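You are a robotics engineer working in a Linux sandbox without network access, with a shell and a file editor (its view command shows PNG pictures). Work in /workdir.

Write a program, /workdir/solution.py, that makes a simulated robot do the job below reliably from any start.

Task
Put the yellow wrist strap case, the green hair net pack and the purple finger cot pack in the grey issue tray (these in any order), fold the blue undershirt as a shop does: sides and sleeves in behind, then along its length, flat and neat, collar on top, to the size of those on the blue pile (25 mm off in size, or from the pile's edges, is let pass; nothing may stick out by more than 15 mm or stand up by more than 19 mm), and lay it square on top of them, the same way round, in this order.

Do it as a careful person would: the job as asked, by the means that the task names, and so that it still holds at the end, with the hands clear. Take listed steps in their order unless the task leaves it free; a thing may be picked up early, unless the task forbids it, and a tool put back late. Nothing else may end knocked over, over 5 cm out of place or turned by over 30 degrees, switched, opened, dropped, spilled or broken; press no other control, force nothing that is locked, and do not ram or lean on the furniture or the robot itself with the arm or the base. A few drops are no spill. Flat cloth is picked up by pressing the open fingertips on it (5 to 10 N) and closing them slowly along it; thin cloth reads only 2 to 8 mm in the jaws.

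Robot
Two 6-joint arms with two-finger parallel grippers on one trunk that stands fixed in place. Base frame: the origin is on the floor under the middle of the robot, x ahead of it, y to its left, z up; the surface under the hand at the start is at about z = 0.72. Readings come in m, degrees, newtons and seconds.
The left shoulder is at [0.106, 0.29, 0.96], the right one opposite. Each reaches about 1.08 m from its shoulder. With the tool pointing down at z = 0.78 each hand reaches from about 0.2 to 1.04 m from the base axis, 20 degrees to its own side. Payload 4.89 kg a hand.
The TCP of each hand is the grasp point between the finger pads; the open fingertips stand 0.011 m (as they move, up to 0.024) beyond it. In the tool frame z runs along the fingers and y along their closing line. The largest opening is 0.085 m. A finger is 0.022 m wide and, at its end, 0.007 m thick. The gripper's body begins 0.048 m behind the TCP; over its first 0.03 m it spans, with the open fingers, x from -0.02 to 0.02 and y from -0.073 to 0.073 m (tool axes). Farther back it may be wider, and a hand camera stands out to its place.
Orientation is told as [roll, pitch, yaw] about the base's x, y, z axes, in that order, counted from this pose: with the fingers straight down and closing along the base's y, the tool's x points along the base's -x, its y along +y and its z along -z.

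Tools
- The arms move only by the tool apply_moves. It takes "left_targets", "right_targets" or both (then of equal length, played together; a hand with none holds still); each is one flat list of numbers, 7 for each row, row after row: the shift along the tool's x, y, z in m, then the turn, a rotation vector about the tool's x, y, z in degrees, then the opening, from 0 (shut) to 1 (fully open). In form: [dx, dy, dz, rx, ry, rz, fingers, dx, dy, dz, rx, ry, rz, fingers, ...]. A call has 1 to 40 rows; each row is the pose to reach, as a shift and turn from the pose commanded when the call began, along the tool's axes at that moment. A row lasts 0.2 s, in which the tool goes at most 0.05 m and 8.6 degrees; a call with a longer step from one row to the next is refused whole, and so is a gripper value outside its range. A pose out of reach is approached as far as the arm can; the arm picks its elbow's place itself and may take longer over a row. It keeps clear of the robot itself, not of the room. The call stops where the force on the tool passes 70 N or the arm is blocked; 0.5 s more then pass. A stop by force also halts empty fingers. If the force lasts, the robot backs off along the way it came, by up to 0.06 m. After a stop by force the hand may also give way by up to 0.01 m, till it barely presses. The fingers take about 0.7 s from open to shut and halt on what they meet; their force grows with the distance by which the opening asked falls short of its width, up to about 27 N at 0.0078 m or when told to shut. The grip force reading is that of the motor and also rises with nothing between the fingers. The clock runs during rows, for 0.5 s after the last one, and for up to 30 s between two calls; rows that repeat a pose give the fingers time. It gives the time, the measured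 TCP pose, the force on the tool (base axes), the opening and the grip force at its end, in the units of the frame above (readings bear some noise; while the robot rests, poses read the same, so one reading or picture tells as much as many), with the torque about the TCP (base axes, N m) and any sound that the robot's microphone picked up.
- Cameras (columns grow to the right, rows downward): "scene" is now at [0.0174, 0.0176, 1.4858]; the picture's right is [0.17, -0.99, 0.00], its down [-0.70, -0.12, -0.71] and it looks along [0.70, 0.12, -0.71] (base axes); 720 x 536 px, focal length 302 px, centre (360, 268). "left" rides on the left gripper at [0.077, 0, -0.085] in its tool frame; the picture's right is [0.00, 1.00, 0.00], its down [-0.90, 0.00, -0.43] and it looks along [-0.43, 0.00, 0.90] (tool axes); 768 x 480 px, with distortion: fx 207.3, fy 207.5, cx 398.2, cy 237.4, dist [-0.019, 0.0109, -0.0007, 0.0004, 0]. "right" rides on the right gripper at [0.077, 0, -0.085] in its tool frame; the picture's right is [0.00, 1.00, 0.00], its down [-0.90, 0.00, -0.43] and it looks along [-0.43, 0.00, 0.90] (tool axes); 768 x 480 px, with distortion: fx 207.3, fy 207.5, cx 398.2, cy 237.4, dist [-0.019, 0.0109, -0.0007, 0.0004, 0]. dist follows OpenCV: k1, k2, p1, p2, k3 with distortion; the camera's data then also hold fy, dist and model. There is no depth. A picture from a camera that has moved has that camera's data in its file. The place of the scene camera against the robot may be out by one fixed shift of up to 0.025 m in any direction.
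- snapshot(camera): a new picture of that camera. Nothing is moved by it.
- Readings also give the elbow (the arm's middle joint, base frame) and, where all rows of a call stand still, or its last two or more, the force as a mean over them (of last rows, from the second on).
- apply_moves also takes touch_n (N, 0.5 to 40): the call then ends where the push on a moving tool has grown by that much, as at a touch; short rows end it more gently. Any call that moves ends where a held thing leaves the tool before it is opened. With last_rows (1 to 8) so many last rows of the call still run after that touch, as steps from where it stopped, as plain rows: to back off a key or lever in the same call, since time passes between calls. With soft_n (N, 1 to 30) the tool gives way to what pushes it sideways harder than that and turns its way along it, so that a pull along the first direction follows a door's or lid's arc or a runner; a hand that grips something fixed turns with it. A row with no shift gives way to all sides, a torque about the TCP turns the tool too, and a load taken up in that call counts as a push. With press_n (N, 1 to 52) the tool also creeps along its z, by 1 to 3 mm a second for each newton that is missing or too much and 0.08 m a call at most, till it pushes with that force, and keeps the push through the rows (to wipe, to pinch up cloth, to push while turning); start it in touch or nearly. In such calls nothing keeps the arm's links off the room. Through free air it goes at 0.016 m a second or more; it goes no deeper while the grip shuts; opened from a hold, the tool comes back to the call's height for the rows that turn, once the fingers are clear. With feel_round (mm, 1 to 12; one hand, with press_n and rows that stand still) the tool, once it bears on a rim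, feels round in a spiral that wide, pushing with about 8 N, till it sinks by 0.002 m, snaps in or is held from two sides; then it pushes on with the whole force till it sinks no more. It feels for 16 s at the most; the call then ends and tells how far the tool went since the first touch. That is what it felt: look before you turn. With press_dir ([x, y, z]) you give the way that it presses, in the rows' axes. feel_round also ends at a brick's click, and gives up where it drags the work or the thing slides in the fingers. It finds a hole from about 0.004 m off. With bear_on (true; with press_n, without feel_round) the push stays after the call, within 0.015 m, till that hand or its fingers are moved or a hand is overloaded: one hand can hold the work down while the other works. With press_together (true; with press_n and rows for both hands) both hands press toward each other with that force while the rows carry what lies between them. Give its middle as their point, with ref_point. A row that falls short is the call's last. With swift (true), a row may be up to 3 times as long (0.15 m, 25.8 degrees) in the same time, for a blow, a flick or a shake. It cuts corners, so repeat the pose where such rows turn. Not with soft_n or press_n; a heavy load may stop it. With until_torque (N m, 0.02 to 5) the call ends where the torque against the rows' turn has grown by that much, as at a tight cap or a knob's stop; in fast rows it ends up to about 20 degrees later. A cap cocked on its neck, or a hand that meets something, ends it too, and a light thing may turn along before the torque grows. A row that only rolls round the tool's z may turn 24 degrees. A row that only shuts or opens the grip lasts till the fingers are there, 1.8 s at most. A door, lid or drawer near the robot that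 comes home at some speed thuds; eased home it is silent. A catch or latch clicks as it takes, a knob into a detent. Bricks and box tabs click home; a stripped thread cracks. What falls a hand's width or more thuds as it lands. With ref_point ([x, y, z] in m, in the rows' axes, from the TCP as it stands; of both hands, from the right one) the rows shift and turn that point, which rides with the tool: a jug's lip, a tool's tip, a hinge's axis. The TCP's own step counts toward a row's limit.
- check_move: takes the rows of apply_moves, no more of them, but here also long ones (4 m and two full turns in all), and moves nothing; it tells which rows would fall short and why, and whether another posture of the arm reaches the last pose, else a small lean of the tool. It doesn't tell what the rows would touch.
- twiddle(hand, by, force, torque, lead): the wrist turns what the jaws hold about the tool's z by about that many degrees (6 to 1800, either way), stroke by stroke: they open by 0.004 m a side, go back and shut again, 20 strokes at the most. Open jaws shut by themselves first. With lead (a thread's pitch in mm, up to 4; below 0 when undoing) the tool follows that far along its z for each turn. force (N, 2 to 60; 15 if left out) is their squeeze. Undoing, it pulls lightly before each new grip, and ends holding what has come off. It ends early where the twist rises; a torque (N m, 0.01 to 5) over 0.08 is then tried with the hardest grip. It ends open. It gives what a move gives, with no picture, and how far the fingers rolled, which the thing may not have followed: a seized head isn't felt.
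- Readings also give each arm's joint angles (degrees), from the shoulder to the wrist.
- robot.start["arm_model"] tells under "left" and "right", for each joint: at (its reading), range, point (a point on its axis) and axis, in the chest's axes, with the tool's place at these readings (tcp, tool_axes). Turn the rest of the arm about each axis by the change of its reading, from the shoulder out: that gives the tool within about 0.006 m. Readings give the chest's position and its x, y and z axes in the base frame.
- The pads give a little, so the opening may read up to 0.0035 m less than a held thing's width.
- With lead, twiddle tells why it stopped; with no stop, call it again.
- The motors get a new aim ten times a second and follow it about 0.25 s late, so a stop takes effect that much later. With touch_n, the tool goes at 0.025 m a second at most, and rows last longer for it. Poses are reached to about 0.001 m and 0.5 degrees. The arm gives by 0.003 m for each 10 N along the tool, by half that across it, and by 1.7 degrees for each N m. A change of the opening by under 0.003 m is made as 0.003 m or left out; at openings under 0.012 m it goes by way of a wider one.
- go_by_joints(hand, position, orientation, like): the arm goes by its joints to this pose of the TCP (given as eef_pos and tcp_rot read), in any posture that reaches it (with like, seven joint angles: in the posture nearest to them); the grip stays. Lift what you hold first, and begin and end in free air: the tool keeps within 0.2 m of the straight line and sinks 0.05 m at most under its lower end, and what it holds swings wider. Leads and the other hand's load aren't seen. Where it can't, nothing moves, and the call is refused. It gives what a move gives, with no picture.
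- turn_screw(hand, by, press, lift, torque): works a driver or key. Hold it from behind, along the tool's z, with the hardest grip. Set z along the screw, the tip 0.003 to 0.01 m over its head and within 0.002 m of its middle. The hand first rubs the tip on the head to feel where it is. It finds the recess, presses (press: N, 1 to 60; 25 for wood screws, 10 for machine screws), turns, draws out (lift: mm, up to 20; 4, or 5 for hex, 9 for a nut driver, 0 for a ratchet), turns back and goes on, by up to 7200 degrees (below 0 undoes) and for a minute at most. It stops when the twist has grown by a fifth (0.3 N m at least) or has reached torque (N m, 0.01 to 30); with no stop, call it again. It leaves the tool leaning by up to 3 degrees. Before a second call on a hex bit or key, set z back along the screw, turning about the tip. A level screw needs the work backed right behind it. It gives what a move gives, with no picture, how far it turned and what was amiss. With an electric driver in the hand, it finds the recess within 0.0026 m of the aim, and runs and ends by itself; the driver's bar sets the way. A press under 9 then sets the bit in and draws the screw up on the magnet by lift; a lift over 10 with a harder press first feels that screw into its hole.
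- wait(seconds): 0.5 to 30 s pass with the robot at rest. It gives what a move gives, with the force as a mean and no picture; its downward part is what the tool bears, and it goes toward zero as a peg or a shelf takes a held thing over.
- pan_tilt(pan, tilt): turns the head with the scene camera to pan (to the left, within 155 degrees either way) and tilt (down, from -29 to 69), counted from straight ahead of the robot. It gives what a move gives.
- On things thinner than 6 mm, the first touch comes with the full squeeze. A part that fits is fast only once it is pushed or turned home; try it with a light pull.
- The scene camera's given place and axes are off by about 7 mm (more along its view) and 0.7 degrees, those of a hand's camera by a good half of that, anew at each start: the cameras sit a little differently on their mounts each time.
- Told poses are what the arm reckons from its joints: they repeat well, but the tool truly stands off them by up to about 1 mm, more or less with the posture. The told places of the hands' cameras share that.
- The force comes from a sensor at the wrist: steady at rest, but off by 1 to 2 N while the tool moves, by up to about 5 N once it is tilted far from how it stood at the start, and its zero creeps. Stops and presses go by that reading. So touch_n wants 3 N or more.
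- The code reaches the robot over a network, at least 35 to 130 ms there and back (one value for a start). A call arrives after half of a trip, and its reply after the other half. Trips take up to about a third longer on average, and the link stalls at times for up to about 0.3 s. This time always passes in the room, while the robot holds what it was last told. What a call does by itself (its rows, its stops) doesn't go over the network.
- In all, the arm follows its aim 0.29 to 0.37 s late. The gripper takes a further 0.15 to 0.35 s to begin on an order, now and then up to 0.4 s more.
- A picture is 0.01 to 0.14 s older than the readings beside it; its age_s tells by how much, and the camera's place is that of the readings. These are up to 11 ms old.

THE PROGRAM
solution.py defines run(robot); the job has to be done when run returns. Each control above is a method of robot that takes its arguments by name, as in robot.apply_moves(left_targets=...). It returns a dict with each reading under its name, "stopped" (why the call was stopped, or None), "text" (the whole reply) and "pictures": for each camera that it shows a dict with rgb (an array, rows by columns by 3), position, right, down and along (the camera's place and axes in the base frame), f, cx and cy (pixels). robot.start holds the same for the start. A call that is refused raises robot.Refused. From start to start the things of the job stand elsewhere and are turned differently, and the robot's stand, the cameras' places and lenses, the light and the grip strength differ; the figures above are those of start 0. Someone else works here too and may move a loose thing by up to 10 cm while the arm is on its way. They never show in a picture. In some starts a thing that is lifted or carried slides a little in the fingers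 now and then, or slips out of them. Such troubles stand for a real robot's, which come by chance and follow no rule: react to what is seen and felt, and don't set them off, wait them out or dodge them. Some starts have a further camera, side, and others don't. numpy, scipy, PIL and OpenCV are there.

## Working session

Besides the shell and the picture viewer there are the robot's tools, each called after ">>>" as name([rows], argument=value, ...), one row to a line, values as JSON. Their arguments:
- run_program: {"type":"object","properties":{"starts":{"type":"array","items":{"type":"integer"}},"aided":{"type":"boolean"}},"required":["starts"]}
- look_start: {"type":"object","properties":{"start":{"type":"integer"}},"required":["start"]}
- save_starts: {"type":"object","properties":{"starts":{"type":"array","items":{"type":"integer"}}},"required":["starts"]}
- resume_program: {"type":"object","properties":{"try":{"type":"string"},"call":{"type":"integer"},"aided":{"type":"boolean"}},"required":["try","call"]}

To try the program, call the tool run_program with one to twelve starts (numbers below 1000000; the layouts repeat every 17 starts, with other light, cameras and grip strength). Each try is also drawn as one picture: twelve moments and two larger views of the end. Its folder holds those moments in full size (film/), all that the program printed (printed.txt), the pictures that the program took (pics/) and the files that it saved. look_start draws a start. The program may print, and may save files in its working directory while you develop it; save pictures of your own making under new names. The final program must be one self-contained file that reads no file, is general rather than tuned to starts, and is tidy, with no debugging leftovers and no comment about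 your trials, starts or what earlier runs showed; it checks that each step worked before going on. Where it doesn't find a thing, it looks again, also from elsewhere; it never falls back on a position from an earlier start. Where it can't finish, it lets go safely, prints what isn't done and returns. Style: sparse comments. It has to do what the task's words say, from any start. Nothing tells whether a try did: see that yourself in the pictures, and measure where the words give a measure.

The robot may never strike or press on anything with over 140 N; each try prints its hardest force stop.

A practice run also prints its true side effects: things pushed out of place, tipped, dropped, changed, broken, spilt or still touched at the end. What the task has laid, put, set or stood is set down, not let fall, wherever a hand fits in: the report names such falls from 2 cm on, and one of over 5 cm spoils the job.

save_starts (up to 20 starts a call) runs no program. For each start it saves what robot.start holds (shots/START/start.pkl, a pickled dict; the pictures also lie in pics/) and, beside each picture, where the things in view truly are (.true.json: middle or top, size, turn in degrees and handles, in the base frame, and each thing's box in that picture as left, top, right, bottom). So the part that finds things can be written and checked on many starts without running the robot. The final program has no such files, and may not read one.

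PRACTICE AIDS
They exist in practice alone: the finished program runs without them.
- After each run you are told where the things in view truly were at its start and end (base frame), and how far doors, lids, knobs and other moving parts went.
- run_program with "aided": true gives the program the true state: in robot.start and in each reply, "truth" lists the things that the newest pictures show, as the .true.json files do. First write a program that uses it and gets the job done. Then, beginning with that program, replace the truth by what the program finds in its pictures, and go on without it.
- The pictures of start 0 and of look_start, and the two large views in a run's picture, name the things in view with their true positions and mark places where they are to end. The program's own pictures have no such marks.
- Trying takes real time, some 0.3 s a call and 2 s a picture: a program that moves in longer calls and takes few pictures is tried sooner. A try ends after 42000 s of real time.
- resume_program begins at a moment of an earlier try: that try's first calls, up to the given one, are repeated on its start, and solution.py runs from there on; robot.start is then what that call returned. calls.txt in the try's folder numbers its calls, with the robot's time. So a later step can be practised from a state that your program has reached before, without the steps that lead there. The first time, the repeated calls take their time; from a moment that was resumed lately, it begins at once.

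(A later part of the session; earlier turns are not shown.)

```bash
cd /workdir && cat parts/f_shirt.py
```

```text
# ---------------------------------------------------------------- the shirt

ROUNDS = 12
SLEEVE_HANG, LONGEST_HANG = 0.61, 0.74
NECK_TO_FOLD, FLAP, HEM_GRIP = 0.051, 0.092, 0.036
TRAIL, LAST_PULL = 0.08, 0.024
LET_PASS, FOLDED_HEIGHT, STAND_UP, DOUBT = 0.025, 0.02, 0.019, 0.004


class Shirt:
    """Spreads the shirt out along the table's front edge, collar to the left, folds it and lays it on the pile."""

    def __init__(self, bench):
        self.bench, self.arms, self.hands = bench, bench.arms, Hands(bench.arms)
        self.pile_y = bench.pile.corners()[:, 1].max()
        self.mid_y = min(self.pile_y + 0.41, bench.left_end - 0.42)
        self.pile_home, self.on_pile = bench.pile.xy, False

    def outline(self, hand, xy, height=0.4, alone=False):
        return Outline(self.bench.look_at(hand, xy, height, alone=alone), self.bench.pile)

    def line(self, span, x, z, speed=0.24, tilt=0.0, skew=(0.0, 0.0)):
        """Carries the cloth taut along the table's edge; `skew` sets the right hand farther and higher."""
        half = math.sqrt(span ** 2 - norm(skew) ** 2) / 2
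        left = self.mid_y + 0.3 if z < 0.45 else min(self.mid_y - 0.07, self.bench.left_end - 0.58) + half
        self.hands.carry([x, left, z], [x + skew[0], left - 2 * half, z + skew[1]], speed, tilt)

    def comb(self, span, x, z, skew=0.0):
        """Lets the cloth hang in front of the table and draws it up over the edge."""
        self.line(span, -0.05, 0.4, 0.45, skew=(0, skew))
        self.line(span, -0.08, 0.08, 0.45, skew=(0, skew))
        self.arms.level(1)
        self.line(span, 0.05, 0.05, skew=skew * direction(25))
        self.line(span, x, z, skew=skew * direction(25))
        self.hands.check()

    def drape(self, hand, length):
        """Hangs the shirt from one hand and trails it along the table, to that hand's side."""
        hands, side = self.hands, SIDE[hand]
        start, end = {"left": (self.pile_y + 0.18, self.mid_y + 0.29),
                      "right": (min(self.mid_y + 0.08, 0.1), self.pile_y + 0.15)}[hand]
        hands.haul({hand: hands.carrying(hand, [0.2, start, LONGEST_HANG + 0.02], -60 * side)}, 0.5)
        self.arms.level(2)
        hands.check([hand])
        hands.haul({hand: hands.carrying(hand, [0.2, start + 0.03 * side, length], -60 * side)}, 0.3)
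        hands.haul({hand: hands.carrying(hand, [0.2, end, length - 0.4], -90 * side)}, 0.3)

    def put_down(self):
        """Lays what the hands hold on the table; gives the heading toward a corner that then lies free."""
        arms, hands = self.arms, self.hands
        arms.clear()
        held = [h for h in HANDS if hands.holds(h)]
        hands.release([h for h in HANDS if h not in held and arms.pose(h).width < 0.03])
        if len(held) != 1 and all(x > 0.33 and y > self.pile_y and z < 0.2 for x, y, z in map(hands.tip, held)):
            self.lower(held)
            return 180
        hands.release(held[:-1])
        arms.travel({OTHER[held[-1]]: self.bench.resting(OTHER[held[-1]])})
        self.drape(held[-1], LONGEST_HANG)
        self.lower(held[-1:])
        return -90 * SIDE[held[-1]]

    def lower(self, held):
        hands = self.hands
        hands.glide({h: np.array([0.0, -0.05 * SIDE[h], 0.06 - hands.tip(h)[2]]) for h in held}, 0.0, 0.24)
        hands.release(held)

    def keep_only(self, hand):
        """The other hand lets go; this one turns the way the cloth will at the next grip."""
        self.lower([OTHER[hand]])
        self.hands.haul({hand: self.hands.carrying(hand, [0.42, self.mid_y + 0.28 * SIDE[hand], 0.16], 90 * SIDE[hand])}, 0.3)

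    @retried
    def pick_up(self, angle):
        """The left hand picks the shirt up by its corner toward that heading."""
        hands = self.hands
        corner = self.outline("right", [0.25, self.pile_y + 0.25], 0.44, alone=True).extreme(angle)
        shirt = self.outline("left", np.maximum(corner + [0.03, 0.0], [0.12, -1]), 0.33, alone=True)
        corner = shirt.extreme(angle)
        inward = shirt.inward(corner, 0.07)
        xy = np.maximum(corner + 0.03 * direction(inward), [0.025, -1])
        hands.pinch({"left": hands.touching("left", xy, wrap(inward, 180), 0.035, 0.003)})
        self.arms.move("left", by=0.085 * UP)

    @retried
    def take_corners(self, aims):
        """Each hand scoops up the corner toward a heading, along a second one."""
        options = {}
        for hand, (angle, inward) in aims.items():
            corner = self.outline(hand, [0.2, self.mid_y + 0.15 * SIDE[hand]], 0.36).extreme(angle)
            options[hand] = self.hands.scooping(hand, corner, inward - np.arange(0, 50, 15) * np.sign(inward))
        self.hands.scoop(options)
        self.hands.glide({h: 0.05 * UP for h in aims}, 0.0, 0.3)

    def spread(self, least):
        self.line(np.clip(self.hands.span(), 0.36, least - 0.02), 0.12, 0.52, 0.45)
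        return self.hands.stretch(least, 0.76) - 0.015

    def take_hem(self):
        """Changes grips, from the trailing end on, till the hands hold both corners of the hem."""
        self.take_corners({"right": (-75, 72)})
        for _ in range(5):
            self.comb(self.spread(0.53), 0.44, 0.16)
            shirt = Outline(self.bench.look("scene"), self.bench.pile)
            if abs(shirt.straight_edge(210, 1, 0.42) - 90) < 22:
                self.lower(HANDS)
                return self.take_corners({h: (140 * SIDE[h], -38 * SIDE[h]) for h in HANDS})
            nearer = min(HANDS, key=lambda h: abs(self.hands.tip(h)[1] - shirt.extreme(180)[1]))
            side = SIDE[nearer]
            if abs(shirt.straight_edge(180, side, 0.28) - 35 * side) < 25:
                self.keep_only(nearer)
                return self.take_corners({OTHER[nearer]: (180, -10 * side)})
            self.keep_only(OTHER[nearer])
            self.take_corners({nearer: (160 * side, -35 * side)})
        raise Trouble("the hem does not come to lie free")

    def hang_by_hem(self):
        """Draws the collar up over the table's edge, and lets go with the left hand."""
        span = self.spread(0.38)
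        if span > 0.52:
            raise Trouble("the hands do not hold the hem")
        for x, z, speed in ((0.1, LONGEST_HANG, 0.45), (-0.08, LONGEST_HANG, 0.2), (-0.08, 0.4, 0.4), (-0.08, 0.25, 0.15),
                            (0.44, 0.43, 0.24), (0.44, 0.16, 0.24)):
            self.line(span, x, z, speed)
        self.hands.check()
        self.keep_only("right")

    @retried
    def take_neck(self):
        """The left hand takes the shirt beside the neck, above the right hand's corner, and both lay it out."""
        hands = self.hands
        shirt = self.outline("left", [0.2, self.mid_y + 0.1], 0.36)
        right, left = shirt.collar()
        seam = direction(heading(right - left) + 22)
        xy = shirt.inside(right + 0.035 * seam, across(seam), 0.021)
        hands.pinch({"left": hands.touching("left", xy, heading(right - left) + 80, 0.045)})
        hands.carry([0.1, self.mid_y + 0.05, 0.3], [0.35, self.mid_y - 0.3, 0.35], 0.45)
        self.line(0.54, 0.12, 0.5, 0.45, skew=(0, 0.1))
        span = hands.stretch(0.56, 0.7)
        self.comb(span - 0.01, 0.38, 0.07, np.interp(span, (0.56, 0.68), (0.03, 0.1)))
        hands.carry(at(hands.tip("left")[:2] - [0, 0.005], 0.045), at(hands.tip("right")[:2] + [0, 0.005], 0.03))
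        hands.release()

    @retried
    def fold_far_side(self):
        """Picks the shirt up along the near side's fold and lays it out on its other face, that side folded in."""
        hands = self.hands
        shirt = self.outline("left", [0.24, self.mid_y + 0.2])
        tip, neck = shirt.sleeve(170)
        seam = unit(tip - neck)
        shoulder = shirt.inside(neck + 0.086 * seam, across(seam), 0.021)
        shirt = self.outline("right", [0.24, self.mid_y - 0.22])
        corner = shirt.extreme(240)
        side = unit(shirt.edge(corner + [0.1, 0.18], 180) - corner)
        hem = shirt.inside(corner - FLAP * across(side), side, 0.022)
        if not 0.5 < norm(shoulder - hem) < 0.64:
            raise Trouble("the shirt does not lie at its full length")
        hands.pinch({"left": hands.touching("left", shoulder, -90, 0.05),
                     "right": hands.touching("right", hem, heading(side), 0.07)})
        span = hands.span()
        self.line(span, 0.2, 0.2, 0.4)
        self.line(span + 0.02, 0.15, 0.52, 0.45)
        span = hands.stretch(0.58, 0.68)
        if span < 0.612:
            raise Trouble("the hem is rolled up")
        self.comb(span - 0.02, 0.45, 0.07)
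        self.line(span - 0.045, 0.502, 0.05, tilt=-20)
        hands.release()

    @retried
    def fold_near_side(self):
        """Draws the shirt to the table's edge by sleeve and hem corner, and folds them in."""
        hands = self.hands
        shirt = self.outline("left", [0.24, self.mid_y + 0.2])
        if shirt.shows_front():
            self.fold_far_side()
            shirt = self.outline("left", [0.24, self.mid_y + 0.2])
        sleeve, neck = shirt.sleeve(165)
        inward = shirt.inward(sleeve)
        shirt = self.outline("right", [0.28, self.mid_y - 0.22], 0.44)
        corner = shirt.extreme(230)
        top = neck - [NECK_TO_FOLD, 0.03]
        bottom = shirt.edge(corner + [0.2, 0.1], 0) - [self.bench.pile.width - 0.012, 0]
        if not (0.17 < top[0] - sleeve[0] < 0.3 and 0.04 < bottom[0] - corner[0] < 0.18):
            raise Trouble("the shirt does not lie spread out")
        hands.scoop({"left": hands.scooping("left", sleeve, [np.clip(inward, -35, -5)], 0.03),
                     "right": hands.scooping("right", corner, [35, 20, 5], 0.035)})
        over = across(unit(bottom - top))
        grips = np.array([hands.tip(h)[:2] for h in HANDS])
        flaps = (top - grips) @ over
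        feet = grips + np.outer(flaps, over) + [0.03 - min(top[0], bottom[0]), 0]
        for part, rise, tilt in ((-1, 0, 20), (-0.55, 0.45, 10), (0.1, 0.65, 0), (0.65, 0.5, -20), (1, 0.03, -40)):
            hands.carry(*[at(foot + part * flap * over, 0.022 + rise * flap)
                          for foot, flap in zip(feet, flaps - [0.035 * (part > 0), 0])], 0.2, tilt)
        hands.check()
        hands.release()

    def take_edge(self, shirt, corners, hands, depth, thickness):
        """Scoops up the edge between two corners, close to them."""
        line, options = unit(corners["right"] - corners["left"]), {}
        for hand in hands:
            inner = corners[hand] + 0.022 * SIDE[hand] * line + depth * across(line)
            reach = np.clip(norm(shirt.edge(inner, heading(line) - 90) - inner), depth - 0.005, 0.07)
            options[hand] = self.hands.scooping(hand, inner - reach * across(line),
                                                heading(line) + 90 - np.array([0, 15, 30]) * SIDE[hand], reach, thickness)
        self.hands.scoop(options)

    @retried
    def fold_length(self):
        """Lays the hem on the shoulders, away from the tray; gives the shoulders' corners, near and far."""
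        hands = self.hands
        shoulders = self.outline("left", [0.18, self.mid_y + 0.22]).shoulders()
        shirt = self.outline("right", [0.18, self.mid_y - 0.22])
        self.take_edge(shirt, {"left": shirt.extreme(225), "right": shirt.extreme(-45)}, HANDS, 0.034, 0.008)
        span = hands.span() + 0.006
        length = norm(shoulders.mean(axis=0) - (hands.tip("left") + hands.tip("right"))[:2] / 2) - HEM_GRIP

        def hold(part, rise, tilt):
            line = unit(shoulders[1] - shoulders[0]) if part > 0.4 else direction(0)
            middle = shoulders.mean(axis=0) - (HEM_GRIP + (1 - part) * length) * across(line)
            half = span / 2 * line - 0.006 * across(line)
            hands.carry(*[at(middle + side * half, 0.005 + rise * length / 2) for side in SPAN], 0.24, tilt, 8)

        hold(0.25, 0.66, -10)
        shift = shoulders[1, 1] - max(self.bench.left_end - 0.45, self.pile_y + 0.36)
        if shift > 0:
            hold(0.39, 1.2, -10)
            shoulders = shoulders - [0, shift]
            hold(0.39, 1.25, -10)
        hold(0.47, 0.97, -10)
        hands.check()
        shoulders = Outline(self.bench.look("left"), self.bench.pile).shoulders()
        for part, rise, tilt in ((0.56, 0.91, -15), (0.75, 0.62, -25), (0.91, 0.32, -35), (1, 0.08, -45)):
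            hold(part, rise, (tilt, -10))
        hands.check()
        hands.wipe_off(HANDS, np.array([0.0, 0.045, -0.007]))
        return shoulders

    def way_near(self):
        """The shift that brings the pile within the left hand's reach, yet leaves room for the folded shirt."""
        pile, room = self.bench.pile, self.bench.left_end - 0.8 - self.pile_y
        ways = itertools.product(np.arange(0, min(0.105 - pile.xy[0], -0.005), -0.01), np.arange(0, 0.2, 0.01))
        for way in sorted(ways, key=lambda way: norm(way) + 5 * max(way[1], room)):
            if self.hands.carrying("left", at(pile.point(0.105, 0.1) + way, 0.09), pile.yaw + 90):
                return np.array(way)
        raise Trouble("the left hand does not reach the pile")

    def bring_pile_near(self):
        bench = self.bench
        for _ in range(3):
            bench.measure_pile()
            pile = self.arms.obstacles[1] = bench.pile
            way = self.way_near()
            if not way.any():
                return
            way += 0.008 * unit(way)
            self.hands.slide("right", pile.xy, way, pile.yaw, pile.height)
            pile.xy = pile.xy + way
        raise Trouble("the pile does not follow the hand")

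    def push_pile(self, yaw, size):
        """Pushes on a side of the lowest shirt with the open fingertips, along that heading."""
        arms, pile, way = self.arms, self.bench.pile, direction(yaw)
        distance = (self.pile_home - pile.xy) @ way
        if distance < 0.012:
            return
        poses = [Pose(at(pile.xy - (size / 2 + 0.035) * way, 0.009) - tip_drop(TOOL_DOWN, JAW) * axes[:, 2], axes, JAW)
                 for axes in (turn(at(-across(way), 0), lean) @ tool(wrap(yaw - 45, 180) + 45) for lean in (30, 20, 10))]
        pose = next((pose for pose in poses if arms.reaches("right", pose.but(by=0.14 * UP))), poses[-1])
        arms.travel({"left": self.bench.resting("left"), "right": pose.but(by=0.14 * UP)})
        arms.go({"right": pose}, 0.24)
        arms.move("right", by=at((distance + 0.028) * way, 0), speed=0.12)
        arms.move("right", by=at(-0.02 * way, 0))
        arms.move("right", by=0.14 * UP)
        arms.play()
        pile.xy = pile.xy + distance * way

    def push_pile_home(self):
        pile = self.bench.pile
        for _ in range(3):
            if norm(self.pile_home - pile.xy) < 0.03:
                return
            self.push_pile(pile.yaw - 90, pile.width)
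            self.push_pile(pile.yaw, pile.length)
            view = self.bench.look_at("right", pile.xy + [0.06, 0], 0.5)
            blue = ndimage.binary_fill_holes(view.mask("blue") & view.covered_by(pile, 0.06))
            for blob in blobs(opened(blue, 8), 10000)[:1]:
                pile.xy = Box.around(view.before(view.grid[blob], pile.height), pile.height).xy
        raise Trouble("the pile does not follow the hand")

    @retried
    def lay_on_pile(self, shoulders):
        """Turns the packet over by its shoulders, lays it short of the pile and draws it flat onto it."""
        self.bring_pile_near()
        hands, pile = self.hands, self.bench.pile
        shirt = self.outline("left", shoulders.mean(axis=0) - [-0.04, 0.14], alone=True)
        packet = Box.around(shirt.view.before(shirt.points, 0.012), 0.03)
        shoulders, missing = shirt.shoulders(), HANDS
        along = direction(packet.yaw % 180)
        for depth in (0.042, 0.052, 0.062):
            self.take_edge(shirt, dict(zip(HANDS, shoulders[::-1])), missing, depth, 0.014)
            missing = [h for h in missing if self.arms.width(h) < 0.006]
            if not missing:
                break
            hands.release(missing)
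        else:
            raise Trouble("hem and shoulders do not come up together")
        grips = np.array([hands.tip(h)[:2] for h in HANDS])
        goals = np.array([pile.point(v @ along + 0.016, -v @ across(along)) for v in grips - packet.xy])
        radius = (grips.mean(axis=0) - packet.xy) @ along + packet.length / 2
        goals[0] -= 0.01 * direction(pile.yaw)
        span, turned = hands.span(), heading(goals[0] - goals[1])

        def hang(xy, z, line, tilt=0.0):
            hands.carry(at(xy + direction(line) * span / 2, z), at(xy - direction(line) * span / 2, z), 0.24, tilt, 8)

        line = heading(grips[0] - grips[1])
        for cos, sin in map(direction, (10, 25, 60, 90)):
            hang(grips.mean(axis=0) - radius * (1 - cos) * along, 0.01 + radius * sin, line)
        end = goals.mean(axis=0) - LAST_PULL * direction(pile.yaw - 30)
        hang(grips.mean(axis=0) - radius * along, radius + 0.1, line + 20)
        hang(end - (radius + 0.04) * direction(pile.yaw), radius + 0.1, turned)
        self.arms.level(5)
        hands.check()
        turned += 11 * self.arms.pose("left").axes[:2, 2] @ direction(pile.yaw + 90)  # a leaning hand swings the fold aside
        span -= np.clip((hands.tension() - 4) * 0.0015, -0.004, 0.02)
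        for angle, trail in ((95, 0.06), (60, TRAIL), (30, TRAIL), (15, TRAIL / 2)):
            cos, sin = (radius - trail) * direction(angle)
            hang(end + (cos - radius) * direction(pile.yaw), pile.height + 0.01 + sin, turned)
        hang(end, pile.height + 0.032, turned, -20)
        hands.check()
        hands.release(["left"])
        hands.haul({"right": hands.carrying("right", at(goals[1], pile.height + 0.03), hands.yaw("right"),
                                            30 * unit(pile.xy - goals[1]))}, 0.15)
        hands.check(["right"])
        hands.wipe_off(["right"], at(0.05 * direction(pile.yaw - 8), -0.008))
        self.on_pile = True

    def survey(self):
        arms, pile, cameras = self.arms, self.bench.pile, []
        leans = [turn(at(direction(pile.yaw - 90), 0), lean) @ tool(pile.yaw + 90, -6) for lean in (0, 10, 20, 30)]
        for place in ((0.06, 0.025), (0.0, -0.025), (-0.06, 0.025)):
            poses = [Pose(at(pile.point(*place), pile.height + 0.34) - axes @ EYE, axes, JAW) for axes in leans]
            arms.settle({"left": self.bench.resting("left"),
                         "right": next((pose for pose in poses if arms.reaches("right", pose)), poses[0])})
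            cameras.append(self.bench.look("right").camera)
        return Relief(cameras, pile)

    def pat(self, place, spin=90, stroke=(0.0, 0.0)):
        """Presses on the folded shirt and strokes it; place and stroke are given along and across the pile."""
        arms, pile = self.arms, self.bench.pile
        way, lift = at(pile.point(*stroke) - pile.xy, 0), 0.047 * UP
        for yaw in pile.yaw + np.array([spin, 90 - spin]):
            pose = self.hands.carrying("right", at(pile.point(*place), pile.height + 0.03) + way, yaw)
            pose = pose and pose.but(at(pose.p - way, tip_drop(pose.axes, pose.width) + pile.height + 0.006))
            if pose and all(arms.reaches("right", pose.but(by=by)) for by in (lift, 0, way, way + lift)):
                if arms.pose("right").width:
                    arms.move("right", width=0.0)
                arms.travel({"right": pose.but(by=lift)})
                arms.go({"right": pose}, 0.12)
                if way.any():
                    arms.move("right")
                    arms.move("right", by=way, speed=0.06)
                arms.move("right")
                return arms.move("right", by=lift)

    def smooth(self, relief):
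        """Strokes the shoulders out to the pile's corners, and pats down what stands up."""
        for _ in range(2):
            strokes = relief.shortfalls()
            if strokes:
                for place, stroke in strokes:
                    self.pat(place, stroke=stroke)
                relief = self.survey()
        seams = relief.seams()
        for limit in (0.029, 0.031, 0.035):
            lumps = sorted(relief.lumps(limit)[:6], key=heading)
            if not lumps + seams:
                break
            for place in lumps:
                self.pat(place, 90 * (relief.half - np.abs(place)).argmin())
            for place in seams:
                self.pat(place)
            relief, seams = self.survey(), []
        return relief

    def finish(self, doubt):
        """Smooths the shirt and measures it against the pile; `doubt` is taken off what is let pass."""
        relief = self.survey()
        if not relief.printed:
            raise Trouble("the collar is not on top")
        if relief.overhang() > LET_PASS - doubt:
            raise Trouble("the folded shirt hangs over the pile's edge")
        relief = self.smooth(relief)
        edges = relief.edges(relief.cloth)
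        edges[0, 0] += FOLDED_HEIGHT / 4  # the fold bulges out beyond the top face
        if np.abs(edges.sum(axis=0)).max() > LET_PASS - 3 * doubt:
            raise Trouble("the folded shirt is not of the pile's size")
        if np.abs(edges).max() > LET_PASS - doubt or relief.overhang() > LET_PASS:
            raise Trouble("the folded shirt does not match the pile's edges")
        if relief.lumps(FOLDED_HEIGHT + STAND_UP - doubt):
            raise Trouble("the folded shirt does not lie flat")

    @retried
    def take_off_pile(self):
        hands, pile, relief = self.hands, self.bench.pile, self.survey()
        place = min(relief.cells[~grown(~relief.cloth, 14)][::9], key=lambda cell: norm(cell - [0.125, 0]))
        hands.pinch({"right": hands.touching("right", pile.point(*place), pile.yaw, 0.045, pile.height + 0.004)})
        self.arms.move("right", by=0.1 * UP, speed=0.2)
        hands.haul({"right": hands.carrying("right", at(pile.xy, 0.45), pile.yaw)})
        hands.check(["right"])

    def pick_up_again(self):
        """Sets the shirt down and picks it up anew, from the table or else from the pile."""
        for angle in (self.put_down(), 90):
            with contextlib.suppress(Trouble):
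                self.push_pile_home()
            with contextlib.suppress(Trouble):
                if not self.on_pile:
                    return self.pick_up(angle)
        self.on_pile = False
        self.take_off_pile()
        self.pick_up(self.put_down())

    def check_reach(self):
        """The shirt is straightened over the table's edge, so both hands have to reach before it and well behind it."""
        for hand, x in itertools.product(HANDS, (-0.08, 0.45)):
            if not self.hands.carrying(hand, [x, self.mid_y + 0.3 * SIDE[hand], 0.08], 0):
                raise Trouble(f"the {hand} hand does not reach far enough to spread it out")

    def fold_and_lay(self):
        self.bench.robot.pan_tilt(pan=0, tilt=35)
        self.arms.obstacles, failure = [self.bench.tray, self.bench.pile], None
        for count in range(ROUNDS):
            try:
                if failure:
                    print(f"Starting the shirt over: {failure}.")
                    self.pick_up_again()
                else:
                    self.pick_up(120)
                self.drape("left", LONGEST_HANG if failure else SLEEVE_HANG)
                self.take_hem()
                self.hang_by_hem()
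                self.take_neck()
                self.fold_far_side()
                self.fold_near_side()
                self.lay_on_pile(self.fold_length())
                return self.finish(DOUBT * (count < ROUNDS / 2))
            except Trouble as trouble:
                failure = trouble
        raise failure
```

>>> run_program(starts=[136,137,138,139,140,141,142,143,144,145,146,147], aided=true)

```text
start 136: the program ran to its end; ended at 365 s after 194 calls; force stops 0; side effects: none; picture: runs/071_start136/film.png
truly, at the start (base frame, m): yellow wrist strap case middle [0.855, 0.353, 0.733], turned -100.0 degrees; tray top [1.048, 0.251, 0.724], turned -70.0 degrees; green hair net pack middle [0.752, 0.376, 0.735], turned -115.0 degrees; purple finger cot pack middle [0.655, 0.399, 0.735], turned -97.0 degrees; blue undershirt middle [0.743, -0.088, 0.759], its own corners (two of the hem, then the upper outer ends) [[0.633, -0.015, 0.722], [0.703, -0.058, 0.722], [0.714, -0.151, 0.721], [0.696, 0.049, 0.721]], the middle of its top edge [0.858, -0.127, 0.722], 14% lying open
truly, at the end (base frame, m): yellow wrist strap case middle [1.0, 0.248, 0.737], turned -156.0 degrees; tray top [1.047, 0.257, 0.724], turned -70.0 degrees; green hair net pack middle [1.078, 0.301, 0.739], turned -158.0 degrees; purple finger cot pack middle [1.109, 0.243, 0.739], turned -162.0 degrees; blue undershirt middle [0.864, -0.498, 0.793], its own corners (two of the hem, then the upper outer ends) [[1.01, -0.492, 0.792], [0.949, -0.633, 0.79], [0.859, -0.502, 0.784], [0.873, -0.508, 0.784]], the middle of its top edge [1.025, -0.541, 0.782], 28% lying open; folded blue undershirt middle [0.883, -0.51, 0.769], turned -108.0 degrees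; folded blue undershirt middle [0.896, -0.512, 0.749], turned -107.0 degrees; folded blue undershirt middle [0.892, -0.503, 0.729], turned -109.0 degrees
wall 15:46:30
Not done: the undershirt folded and laid on the pile (the folded shirt hangs over the pile's edge).

start 137: the program ran to its end; ended at 346 s after 187 calls; force stops 0; side effects: none; picture: runs/071_start137/film.png
truly, at the start (base frame, m): yellow wrist strap case middle [0.779, 0.34, 0.733], turned -68.0 degrees; tray top [0.953, 0.36, 0.724], turned -101.0 degrees; green hair net pack middle [0.679, 0.245, 0.735], turned -82.0 degrees; purple finger cot pack middle [0.588, 0.374, 0.735], turned 77.0 degrees; blue undershirt middle [0.792, -0.047, 0.759], its own corners (two of the hem, then the upper outer ends) [[0.682, 0.027, 0.722], [0.752, -0.017, 0.722], [0.762, -0.11, 0.721], [0.746, 0.091, 0.721]], the middle of its top edge [0.907, -0.086, 0.722], 14% lying open
truly, at the end (base frame, m): yellow wrist strap case middle [0.908, 0.379, 0.737], turned -9.0 degrees; tray top [0.952, 0.366, 0.724], turned -101.0 degrees; green hair net pack middle [1.001, 0.383, 0.739], turned -11.0 degrees; purple finger cot pack middle [0.992, 0.319, 0.739], turned -15.0 degrees; blue undershirt middle [0.835, -0.514, 0.795], its own corners (two of the hem, then the upper outer ends) [[0.966, -0.465, 0.797], [0.989, -0.601, 0.788], [0.861, -0.495, 0.784], [0.855, -0.539, 0.795]], the middle of its top edge [1.003, -0.504, 0.78], 27% lying open; folded blue undershirt middle [0.854, -0.525, 0.769], turned -89.0 degrees; folded blue undershirt middle [0.869, -0.523, 0.749], turned -88.0 degrees; folded blue undershirt middle [0.866, -0.522, 0.729], turned -91.0 degrees
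wall 15:46:15
Not done: the undershirt folded and laid on the pile (the folded shirt hangs over the pile's edge).

start 138: the program ran to its end; ended at 170 s after 144 calls; force stops 0; side effects: none; picture: runs/071_start138/film.png
truly, at the start (base frame, m): yellow wrist strap case middle [0.82, 0.256, 0.733], turned -126.0 degrees; tray top [0.928, 0.451, 0.724], turned -88.0 degrees; green hair net pack middle [0.721, 0.366, 0.735], turned -79.0 degrees; purple finger cot pack middle [0.646, 0.31, 0.735], turned -74.0 degrees; blue undershirt middle [0.804, -0.088, 0.759], its own corners (two of the hem, then the upper outer ends) [[0.696, -0.01, 0.722], [0.765, -0.056, 0.722], [0.772, -0.15, 0.721], [0.761, 0.051, 0.721]], the middle of its top edge [0.917, -0.131, 0.722], 14% lying open
truly, at the end (base frame, m): yellow wrist strap case middle [0.887, 0.458, 0.737], turned -178.0 degrees; tray top [0.928, 0.451, 0.724], turned -88.0 degrees; green hair net pack middle [0.721, 0.366, 0.735], turned -79.0 degrees; purple finger cot pack middle [0.663, 0.244, 0.735], turned -75.0 degrees; blue undershirt middle [0.804, -0.088, 0.759], its own corners (two of the hem, then the upper outer ends) [[0.696, -0.01, 0.722], [0.765, -0.056, 0.722], [0.772, -0.15, 0.721], [0.761, 0.051, 0.721]], the middle of its top edge [0.917, -0.131, 0.722], 14% lying open; folded blue undershirt middle [0.838, -0.404, 0.769], turned -102.0 degrees; folded blue undershirt middle [0.854, -0.411, 0.749], turned -101.0 degrees; folded blue undershirt middle [0.848, -0.402, 0.729], turned -103.0 degrees
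wall 15:46:28
Not done: the packs into the tray, and so the undershirt too (the packs cannot be got into the tray).

start 139: the program ran to its end; ended at 399 s after 215 calls; force stops 0; side effects: none; picture: runs/071_start139/film.png
truly, at the start (base frame, m): yellow wrist strap case middle [0.798, 0.237, 0.733], turned -63.0 degrees; tray top [0.996, 0.285, 0.724], turned -124.0 degrees; green hair net pack middle [0.646, 0.394, 0.735], turned -94.0 degrees; purple finger cot pack middle [0.603, 0.244, 0.735], turned -105.0 degrees; blue undershirt middle [0.73, -0.16, 0.759], its own corners (two of the hem, then the upper outer ends) [[0.608, -0.109, 0.722], [0.685, -0.138, 0.722], [0.713, -0.227, 0.721], [0.658, -0.034, 0.721]], the middle of its top edge [0.85, -0.176, 0.722], 14% lying open
truly, at the end (base frame, m): yellow wrist strap case middle [1.041, 0.29, 0.737], turned -25.0 degrees; tray top [1.076, 0.267, 0.724], turned -115.0 degrees; green hair net pack middle [1.126, 0.279, 0.739], turned 159.0 degrees; purple finger cot pack middle [1.103, 0.213, 0.739], turned 151.0 degrees; blue undershirt middle [0.725, -0.36, 0.754], its own corners (two of the hem, then the upper outer ends) [[0.59, -0.339, 0.722], [0.765, -0.325, 0.79], [0.679, -0.294, 0.754], [0.722, -0.298, 0.785]], the middle of its top edge [0.678, -0.357, 0.772], 12% lying open; folded blue undershirt middle [0.868, -0.569, 0.769], turned -82.0 degrees; folded blue undershirt middle [0.881, -0.564, 0.749], turned -81.0 degrees; folded blue undershirt middle [0.874, -0.556, 0.729], turned -84.0 degrees
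wall 15:46:16
Not done: the undershirt folded and laid on the pile (hem and shoulders do not come up together).

start 140: the program ran to its end; ended at 404 s after 203 calls; force stops 0; side effects: none; picture: runs/071_start140/film.png
truly, at the start (base frame, m): yellow wrist strap case middle [0.678, 0.432, 0.733], turned -84.0 degrees; tray top [0.888, 0.401, 0.724], turned -123.0 degrees; green hair net pack middle [0.568, 0.374, 0.735], turned -91.0 degrees; purple finger cot pack middle [0.488, 0.367, 0.735], turned 80.0 degrees; blue undershirt middle [0.69, -0.026, 0.759], its own corners (two of the hem, then the upper outer ends) [[0.561, 0.005, 0.722], [0.642, -0.012, 0.722], [0.684, -0.096, 0.721], [0.598, 0.086, 0.721]], the middle of its top edge [0.811, -0.023, 0.722], 14% lying open
truly, at the end (base frame, m): yellow wrist strap case middle [0.852, 0.439, 0.737], turned -28.0 degrees; tray top [0.9, 0.408, 0.724], turned -122.0 degrees; green hair net pack middle [0.944, 0.41, 0.739], turned -30.0 degrees; purple finger cot pack middle [0.918, 0.355, 0.739], turned 146.0 degrees; blue undershirt middle [0.767, -0.488, 0.79], its own corners (two of the hem, then the upper outer ends) [[0.904, -0.45, 0.787], [0.905, -0.548, 0.79], [0.791, -0.442, 0.793], [0.81, -0.532, 0.794]], the middle of its top edge [0.939, -0.49, 0.784], 28% lying open; folded blue undershirt middle [0.78, -0.489, 0.769], turned -92.0 degrees; folded blue undershirt middle [0.797, -0.491, 0.749], turned -91.0 degrees; folded blue undershirt middle [0.791, -0.489, 0.729], turned -94.0 degrees
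wall 15:46:29
Not done: the undershirt folded and laid on the pile (the folded shirt is not of the pile's size).

start 141: the program ran to its end; ended at 316 s after 164 calls; force stops 0; side effects: none; picture: runs/071_start141/film.png
truly, at the start (base frame, m): yellow wrist strap case middle [0.743, 0.415, 0.733], turned -63.0 degrees; tray top [0.896, 0.268, 0.724], turned -85.0 degrees; green hair net pack middle [0.649, 0.282, 0.735], turned -124.0 degrees; purple finger cot pack middle [0.504, 0.321, 0.735], turned -98.0 degrees; blue undershirt middle [0.655, 0.014, 0.759], its own corners (two of the hem, then the upper outer ends) [[0.535, 0.071, 0.722], [0.611, 0.038, 0.722], [0.635, -0.052, 0.721], [0.588, 0.143, 0.721]], the middle of its top edge [0.774, -0.007, 0.722], 14% lying open
truly, at the end (base frame, m): yellow wrist strap case middle [0.849, 0.274, 0.737], turned 7.0 degrees; tray top [0.896, 0.271, 0.724], turned -86.0 degrees; green hair net pack middle [0.931, 0.305, 0.739], turned -172.0 degrees; purple finger cot pack middle [0.941, 0.239, 0.739], turned -178.0 degrees; blue undershirt middle [0.672, -0.045, 0.759], its own corners (two of the hem, then the upper outer ends) [[0.613, 0.13, 0.724], [0.731, 0.044, 0.728], [0.616, -0.116, 0.766], [0.589, -0.017, 0.728]], the middle of its top edge [0.615, -0.096, 0.782], 14% lying open; folded blue undershirt middle [0.754, -0.385, 0.769], turned -96.0 degrees; folded blue undershirt middle [0.771, -0.393, 0.749], turned -95.0 degrees; folded blue undershirt middle [0.765, -0.389, 0.729], turned -98.0 degrees
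wall 15:46:28
Not done: the undershirt folded and laid on the pile (hem and shoulders do not come up together).

start 142: the program ran to its end; ended at 406 s after 210 calls; force stops 0; side effects: none; picture: runs/071_start142/film.png
truly, at the start (base frame, m): yellow wrist strap case middle [0.672, 0.305, 0.733], turned -88.0 degrees; tray top [0.913, 0.414, 0.724], turned -63.0 degrees; green hair net pack middle [0.532, 0.321, 0.735], turned -115.0 degrees; purple finger cot pack middle [0.511, 0.431, 0.735], turned 132.0 degrees; blue undershirt middle [0.717, -0.009, 0.759], its own corners (two of the hem, then the upper outer ends) [[0.615, 0.075, 0.722], [0.68, 0.025, 0.722], [0.681, -0.069, 0.721], [0.684, 0.132, 0.721]], the middle of its top edge [0.827, -0.06, 0.722], 14% lying open
truly, at the end (base frame, m): yellow wrist strap case middle [0.867, 0.402, 0.737], turned -152.0 degrees; tray top [0.909, 0.417, 0.724], turned -63.0 degrees; green hair net pack middle [0.941, 0.465, 0.739], turned -152.0 degrees; purple finger cot pack middle [0.968, 0.414, 0.739], turned -152.0 degrees; blue undershirt middle [0.807, -0.421, 0.79], its own corners (two of the hem, then the upper outer ends) [[0.931, -0.365, 0.784], [0.962, -0.467, 0.786], [0.805, -0.402, 0.784], [0.85, -0.448, 0.795]], the middle of its top edge [0.979, -0.397, 0.78], 29% lying open; folded blue undershirt middle [0.837, -0.413, 0.769], turned -89.0 degrees; folded blue undershirt middle [0.848, -0.408, 0.749], turned -86.0 degrees; folded blue undershirt middle [0.843, -0.407, 0.729], turned -89.0 degrees
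wall 15:46:16

start 143: the program ran to its end; ended at 368 s after 202 calls; force stops 0; side effects: none; picture: runs/071_start143/film.png
truly, at the start (base frame, m): yellow wrist strap case middle [0.718, 0.284, 0.733], turned -87.0 degrees; tray top [0.879, 0.271, 0.724], turned -91.0 degrees; green hair net pack middle [0.648, 0.294, 0.735], turned -87.0 degrees; purple finger cot pack middle [0.656, 0.42, 0.735], turned -103.0 degrees; blue undershirt middle [0.732, -0.147, 0.759], its own corners (two of the hem, then the upper outer ends) [[0.628, -0.066, 0.722], [0.695, -0.114, 0.722], [0.698, -0.208, 0.721], [0.696, -0.007, 0.721]], the middle of its top edge [0.844, -0.195, 0.722], 14% lying open
truly, at the end (base frame, m): yellow wrist strap case middle [0.827, 0.281, 0.737], turned -178.0 degrees; tray top [0.873, 0.276, 0.724], turned -91.0 degrees; green hair net pack middle [0.92, 0.3, 0.739], turned -2.0 degrees; purple finger cot pack middle [0.922, 0.238, 0.739], turned 175.0 degrees; blue undershirt middle [0.731, -0.465, 0.79], its own corners (two of the hem, then the upper outer ends) [[0.866, -0.429, 0.789], [0.883, -0.538, 0.782], [0.746, -0.435, 0.784], [0.753, -0.51, 0.79]], the middle of its top edge [0.893, -0.459, 0.783], 28% lying open; folded blue undershirt middle [0.755, -0.468, 0.769], turned -91.0 degrees; folded blue undershirt middle [0.767, -0.465, 0.749], turned -89.0 degrees; folded blue undershirt middle [0.763, -0.463, 0.729], turned -91.0 degrees; grey issue tray middle [0.873, 0.276, 0.737], turned -91.0 degrees
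wall 15:46:27
Not done: the undershirt folded and laid on the pile (the folded shirt is not of the pile's size).

start 144: the program ran to its end; ended at 376 s after 200 calls; force stops 0; side effects: none; picture: runs/071_start144/film.png
truly, at the start (base frame, m): yellow wrist strap case middle [0.714, 0.339, 0.733], turned -96.0 degrees; tray top [0.895, 0.359, 0.724], turned -63.0 degrees; green hair net pack middle [0.543, 0.3, 0.735], turned -89.0 degrees; purple finger cot pack middle [0.606, 0.347, 0.735], turned -81.0 degrees; blue undershirt middle [0.774, -0.074, 0.759], its own corners (two of the hem, then the upper outer ends) [[0.648, -0.032, 0.722], [0.727, -0.055, 0.722], [0.762, -0.143, 0.721], [0.693, 0.046, 0.721]], the middle of its top edge [0.895, -0.082, 0.722], 14% lying open
truly, at the end (base frame, m): yellow wrist strap case middle [0.857, 0.349, 0.737], turned -153.0 degrees; tray top [0.894, 0.363, 0.724], turned -63.0 degrees; green hair net pack middle [0.925, 0.408, 0.739], turned -154.0 degrees; purple finger cot pack middle [0.947, 0.351, 0.739], turned -155.0 degrees; blue undershirt middle [0.793, -0.481, 0.79], its own corners (two of the hem, then the upper outer ends) [[0.957, -0.475, 0.795], [0.928, -0.577, 0.788], [0.839, -0.436, 0.79], [0.81, -0.526, 0.791]], the middle of its top edge [0.959, -0.521, 0.781], 28% lying open; folded blue undershirt middle [0.809, -0.479, 0.769], turned -109.0 degrees; folded blue undershirt middle [0.821, -0.481, 0.749], turned -108.0 degrees; folded blue undershirt middle [0.817, -0.472, 0.729], turned -110.0 degrees
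wall 15:46:16

start 145: the program ran to its end; ended at 225 s after 129 calls; force stops 0; side effects: none; picture: runs/071_start145/film.png
truly, at the start (base frame, m): yellow wrist strap case middle [0.703, 0.246, 0.733], turned -116.0 degrees; tray top [0.9, 0.335, 0.724], turned -62.0 degrees; green hair net pack middle [0.685, 0.383, 0.735], turned 86.0 degrees; purple finger cot pack middle [0.594, 0.346, 0.735], turned -98.0 degrees; blue undershirt middle [0.772, -0.112, 0.759], its own corners (two of the hem, then the upper outer ends) [[0.667, -0.03, 0.722], [0.734, -0.079, 0.722], [0.738, -0.172, 0.721], [0.734, 0.029, 0.721]], the middle of its top edge [0.883, -0.159, 0.722], 14% lying open
truly, at the end (base frame, m): yellow wrist strap case middle [0.871, 0.328, 0.737], turned -157.0 degrees; tray top [0.898, 0.339, 0.724], turned -62.0 degrees; green hair net pack middle [0.937, 0.383, 0.739], turned 25.0 degrees; purple finger cot pack middle [0.96, 0.329, 0.739], turned -154.0 degrees; blue undershirt middle [0.704, -0.057, 0.751], its own corners (two of the hem, then the upper outer ends) [[0.637, -0.132, 0.786], [0.732, -0.207, 0.722], [0.73, 0.103, 0.721], [0.635, -0.091, 0.721]], the middle of its top edge [0.667, 0.106, 0.73], 15% lying open; folded blue undershirt middle [0.823, -0.472, 0.769], turned -106.0 degrees; folded blue undershirt middle [0.837, -0.475, 0.749], turned -105.0 degrees; folded blue undershirt middle [0.832, -0.465, 0.729], turned -108.0 degrees; grey issue tray middle [0.898, 0.339, 0.737], turned -62.0 degrees
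wall 15:46:30
Not done: the undershirt folded and laid on the pile (the hem is rolled up).

start 146: the program ran to its end; ended at 347 s after 172 calls; force stops 0; side effects: none; picture: runs/071_start146/film.png
truly, at the start (base frame, m): yellow wrist strap case middle [0.671, 0.344, 0.733], turned -71.0 degrees; tray top [0.902, 0.41, 0.724], turned -55.0 degrees; green hair net pack middle [0.585, 0.375, 0.735], turned -88.0 degrees; purple finger cot pack middle [0.505, 0.423, 0.735], turned -119.0 degrees; blue undershirt middle [0.734, 0.025, 0.759], its own corners (two of the hem, then the upper outer ends) [[0.602, 0.029, 0.722], [0.684, 0.029, 0.722], [0.743, -0.043, 0.721], [0.621, 0.116, 0.721]], the middle of its top edge [0.852, 0.054, 0.722], 14% lying open
truly, at the end (base frame, m): yellow wrist strap case middle [0.856, 0.39, 0.737], turned -146.0 degrees; tray top [0.9, 0.412, 0.724], turned -56.0 degrees; green hair net pack middle [0.925, 0.461, 0.739], turned -146.0 degrees; purple finger cot pack middle [0.958, 0.413, 0.739], turned -145.0 degrees; blue undershirt middle [0.683, -0.241, 0.743], its own corners (two of the hem, then the upper outer ends) [[0.646, -0.041, 0.722], [0.738, -0.083, 0.722], [0.586, -0.33, 0.751], [0.637, -0.221, 0.721]], the middle of its top edge [0.669, -0.365, 0.776], 21% lying open; folded blue undershirt middle [0.755, -0.558, 0.769], turned -82.0 degrees; folded blue undershirt middle [0.77, -0.552, 0.749], turned -81.0 degrees; folded blue undershirt middle [0.764, -0.546, 0.729], turned -84.0 degrees
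wall 15:46:16
Not done: the undershirt folded and laid on the pile (hem and shoulders do not come up together).

start 147: the program ran to its end; ended at 362 s after 193 calls; force stops 0; side effects: none; picture: runs/071_start147/film.png
truly, at the start (base frame, m): yellow wrist strap case middle [0.625, 0.293, 0.733], turned -65.0 degrees; tray top [0.951, 0.354, 0.724], turned -81.0 degrees; green hair net pack middle [0.63, 0.433, 0.735], turned -50.0 degrees; purple finger cot pack middle [0.541, 0.42, 0.735], turned -71.0 degrees; blue undershirt middle [0.734, 0.01, 0.759], its own corners (two of the hem, then the upper outer ends) [[0.641, 0.105, 0.722], [0.701, 0.048, 0.722], [0.693, -0.045, 0.721], [0.716, 0.155, 0.721]], the middle of its top edge [0.839, -0.051, 0.722], 14% lying open
truly, at the end (base frame, m): yellow wrist strap case middle [0.904, 0.357, 0.737], turned 11.0 degrees; tray top [0.951, 0.36, 0.724], turned -82.0 degrees; green hair net pack middle [0.99, 0.394, 0.739], turned -171.0 degrees; purple finger cot pack middle [1.004, 0.333, 0.739], turned -174.0 degrees; blue undershirt middle [0.779, -0.437, 0.79], its own corners (two of the hem, then the upper outer ends) [[0.904, -0.332, 0.788], [0.918, -0.488, 0.794], [0.786, -0.419, 0.784], [0.823, -0.467, 0.802]], the middle of its top edge [0.939, -0.378, 0.78], 28% lying open; folded blue undershirt middle [0.793, -0.428, 0.769], turned -72.0 degrees; folded blue undershirt middle [0.806, -0.431, 0.749], turned -71.0 degrees; folded blue undershirt middle [0.799, -0.424, 0.729], turned -74.0 degrees
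wall 15:46:13
```

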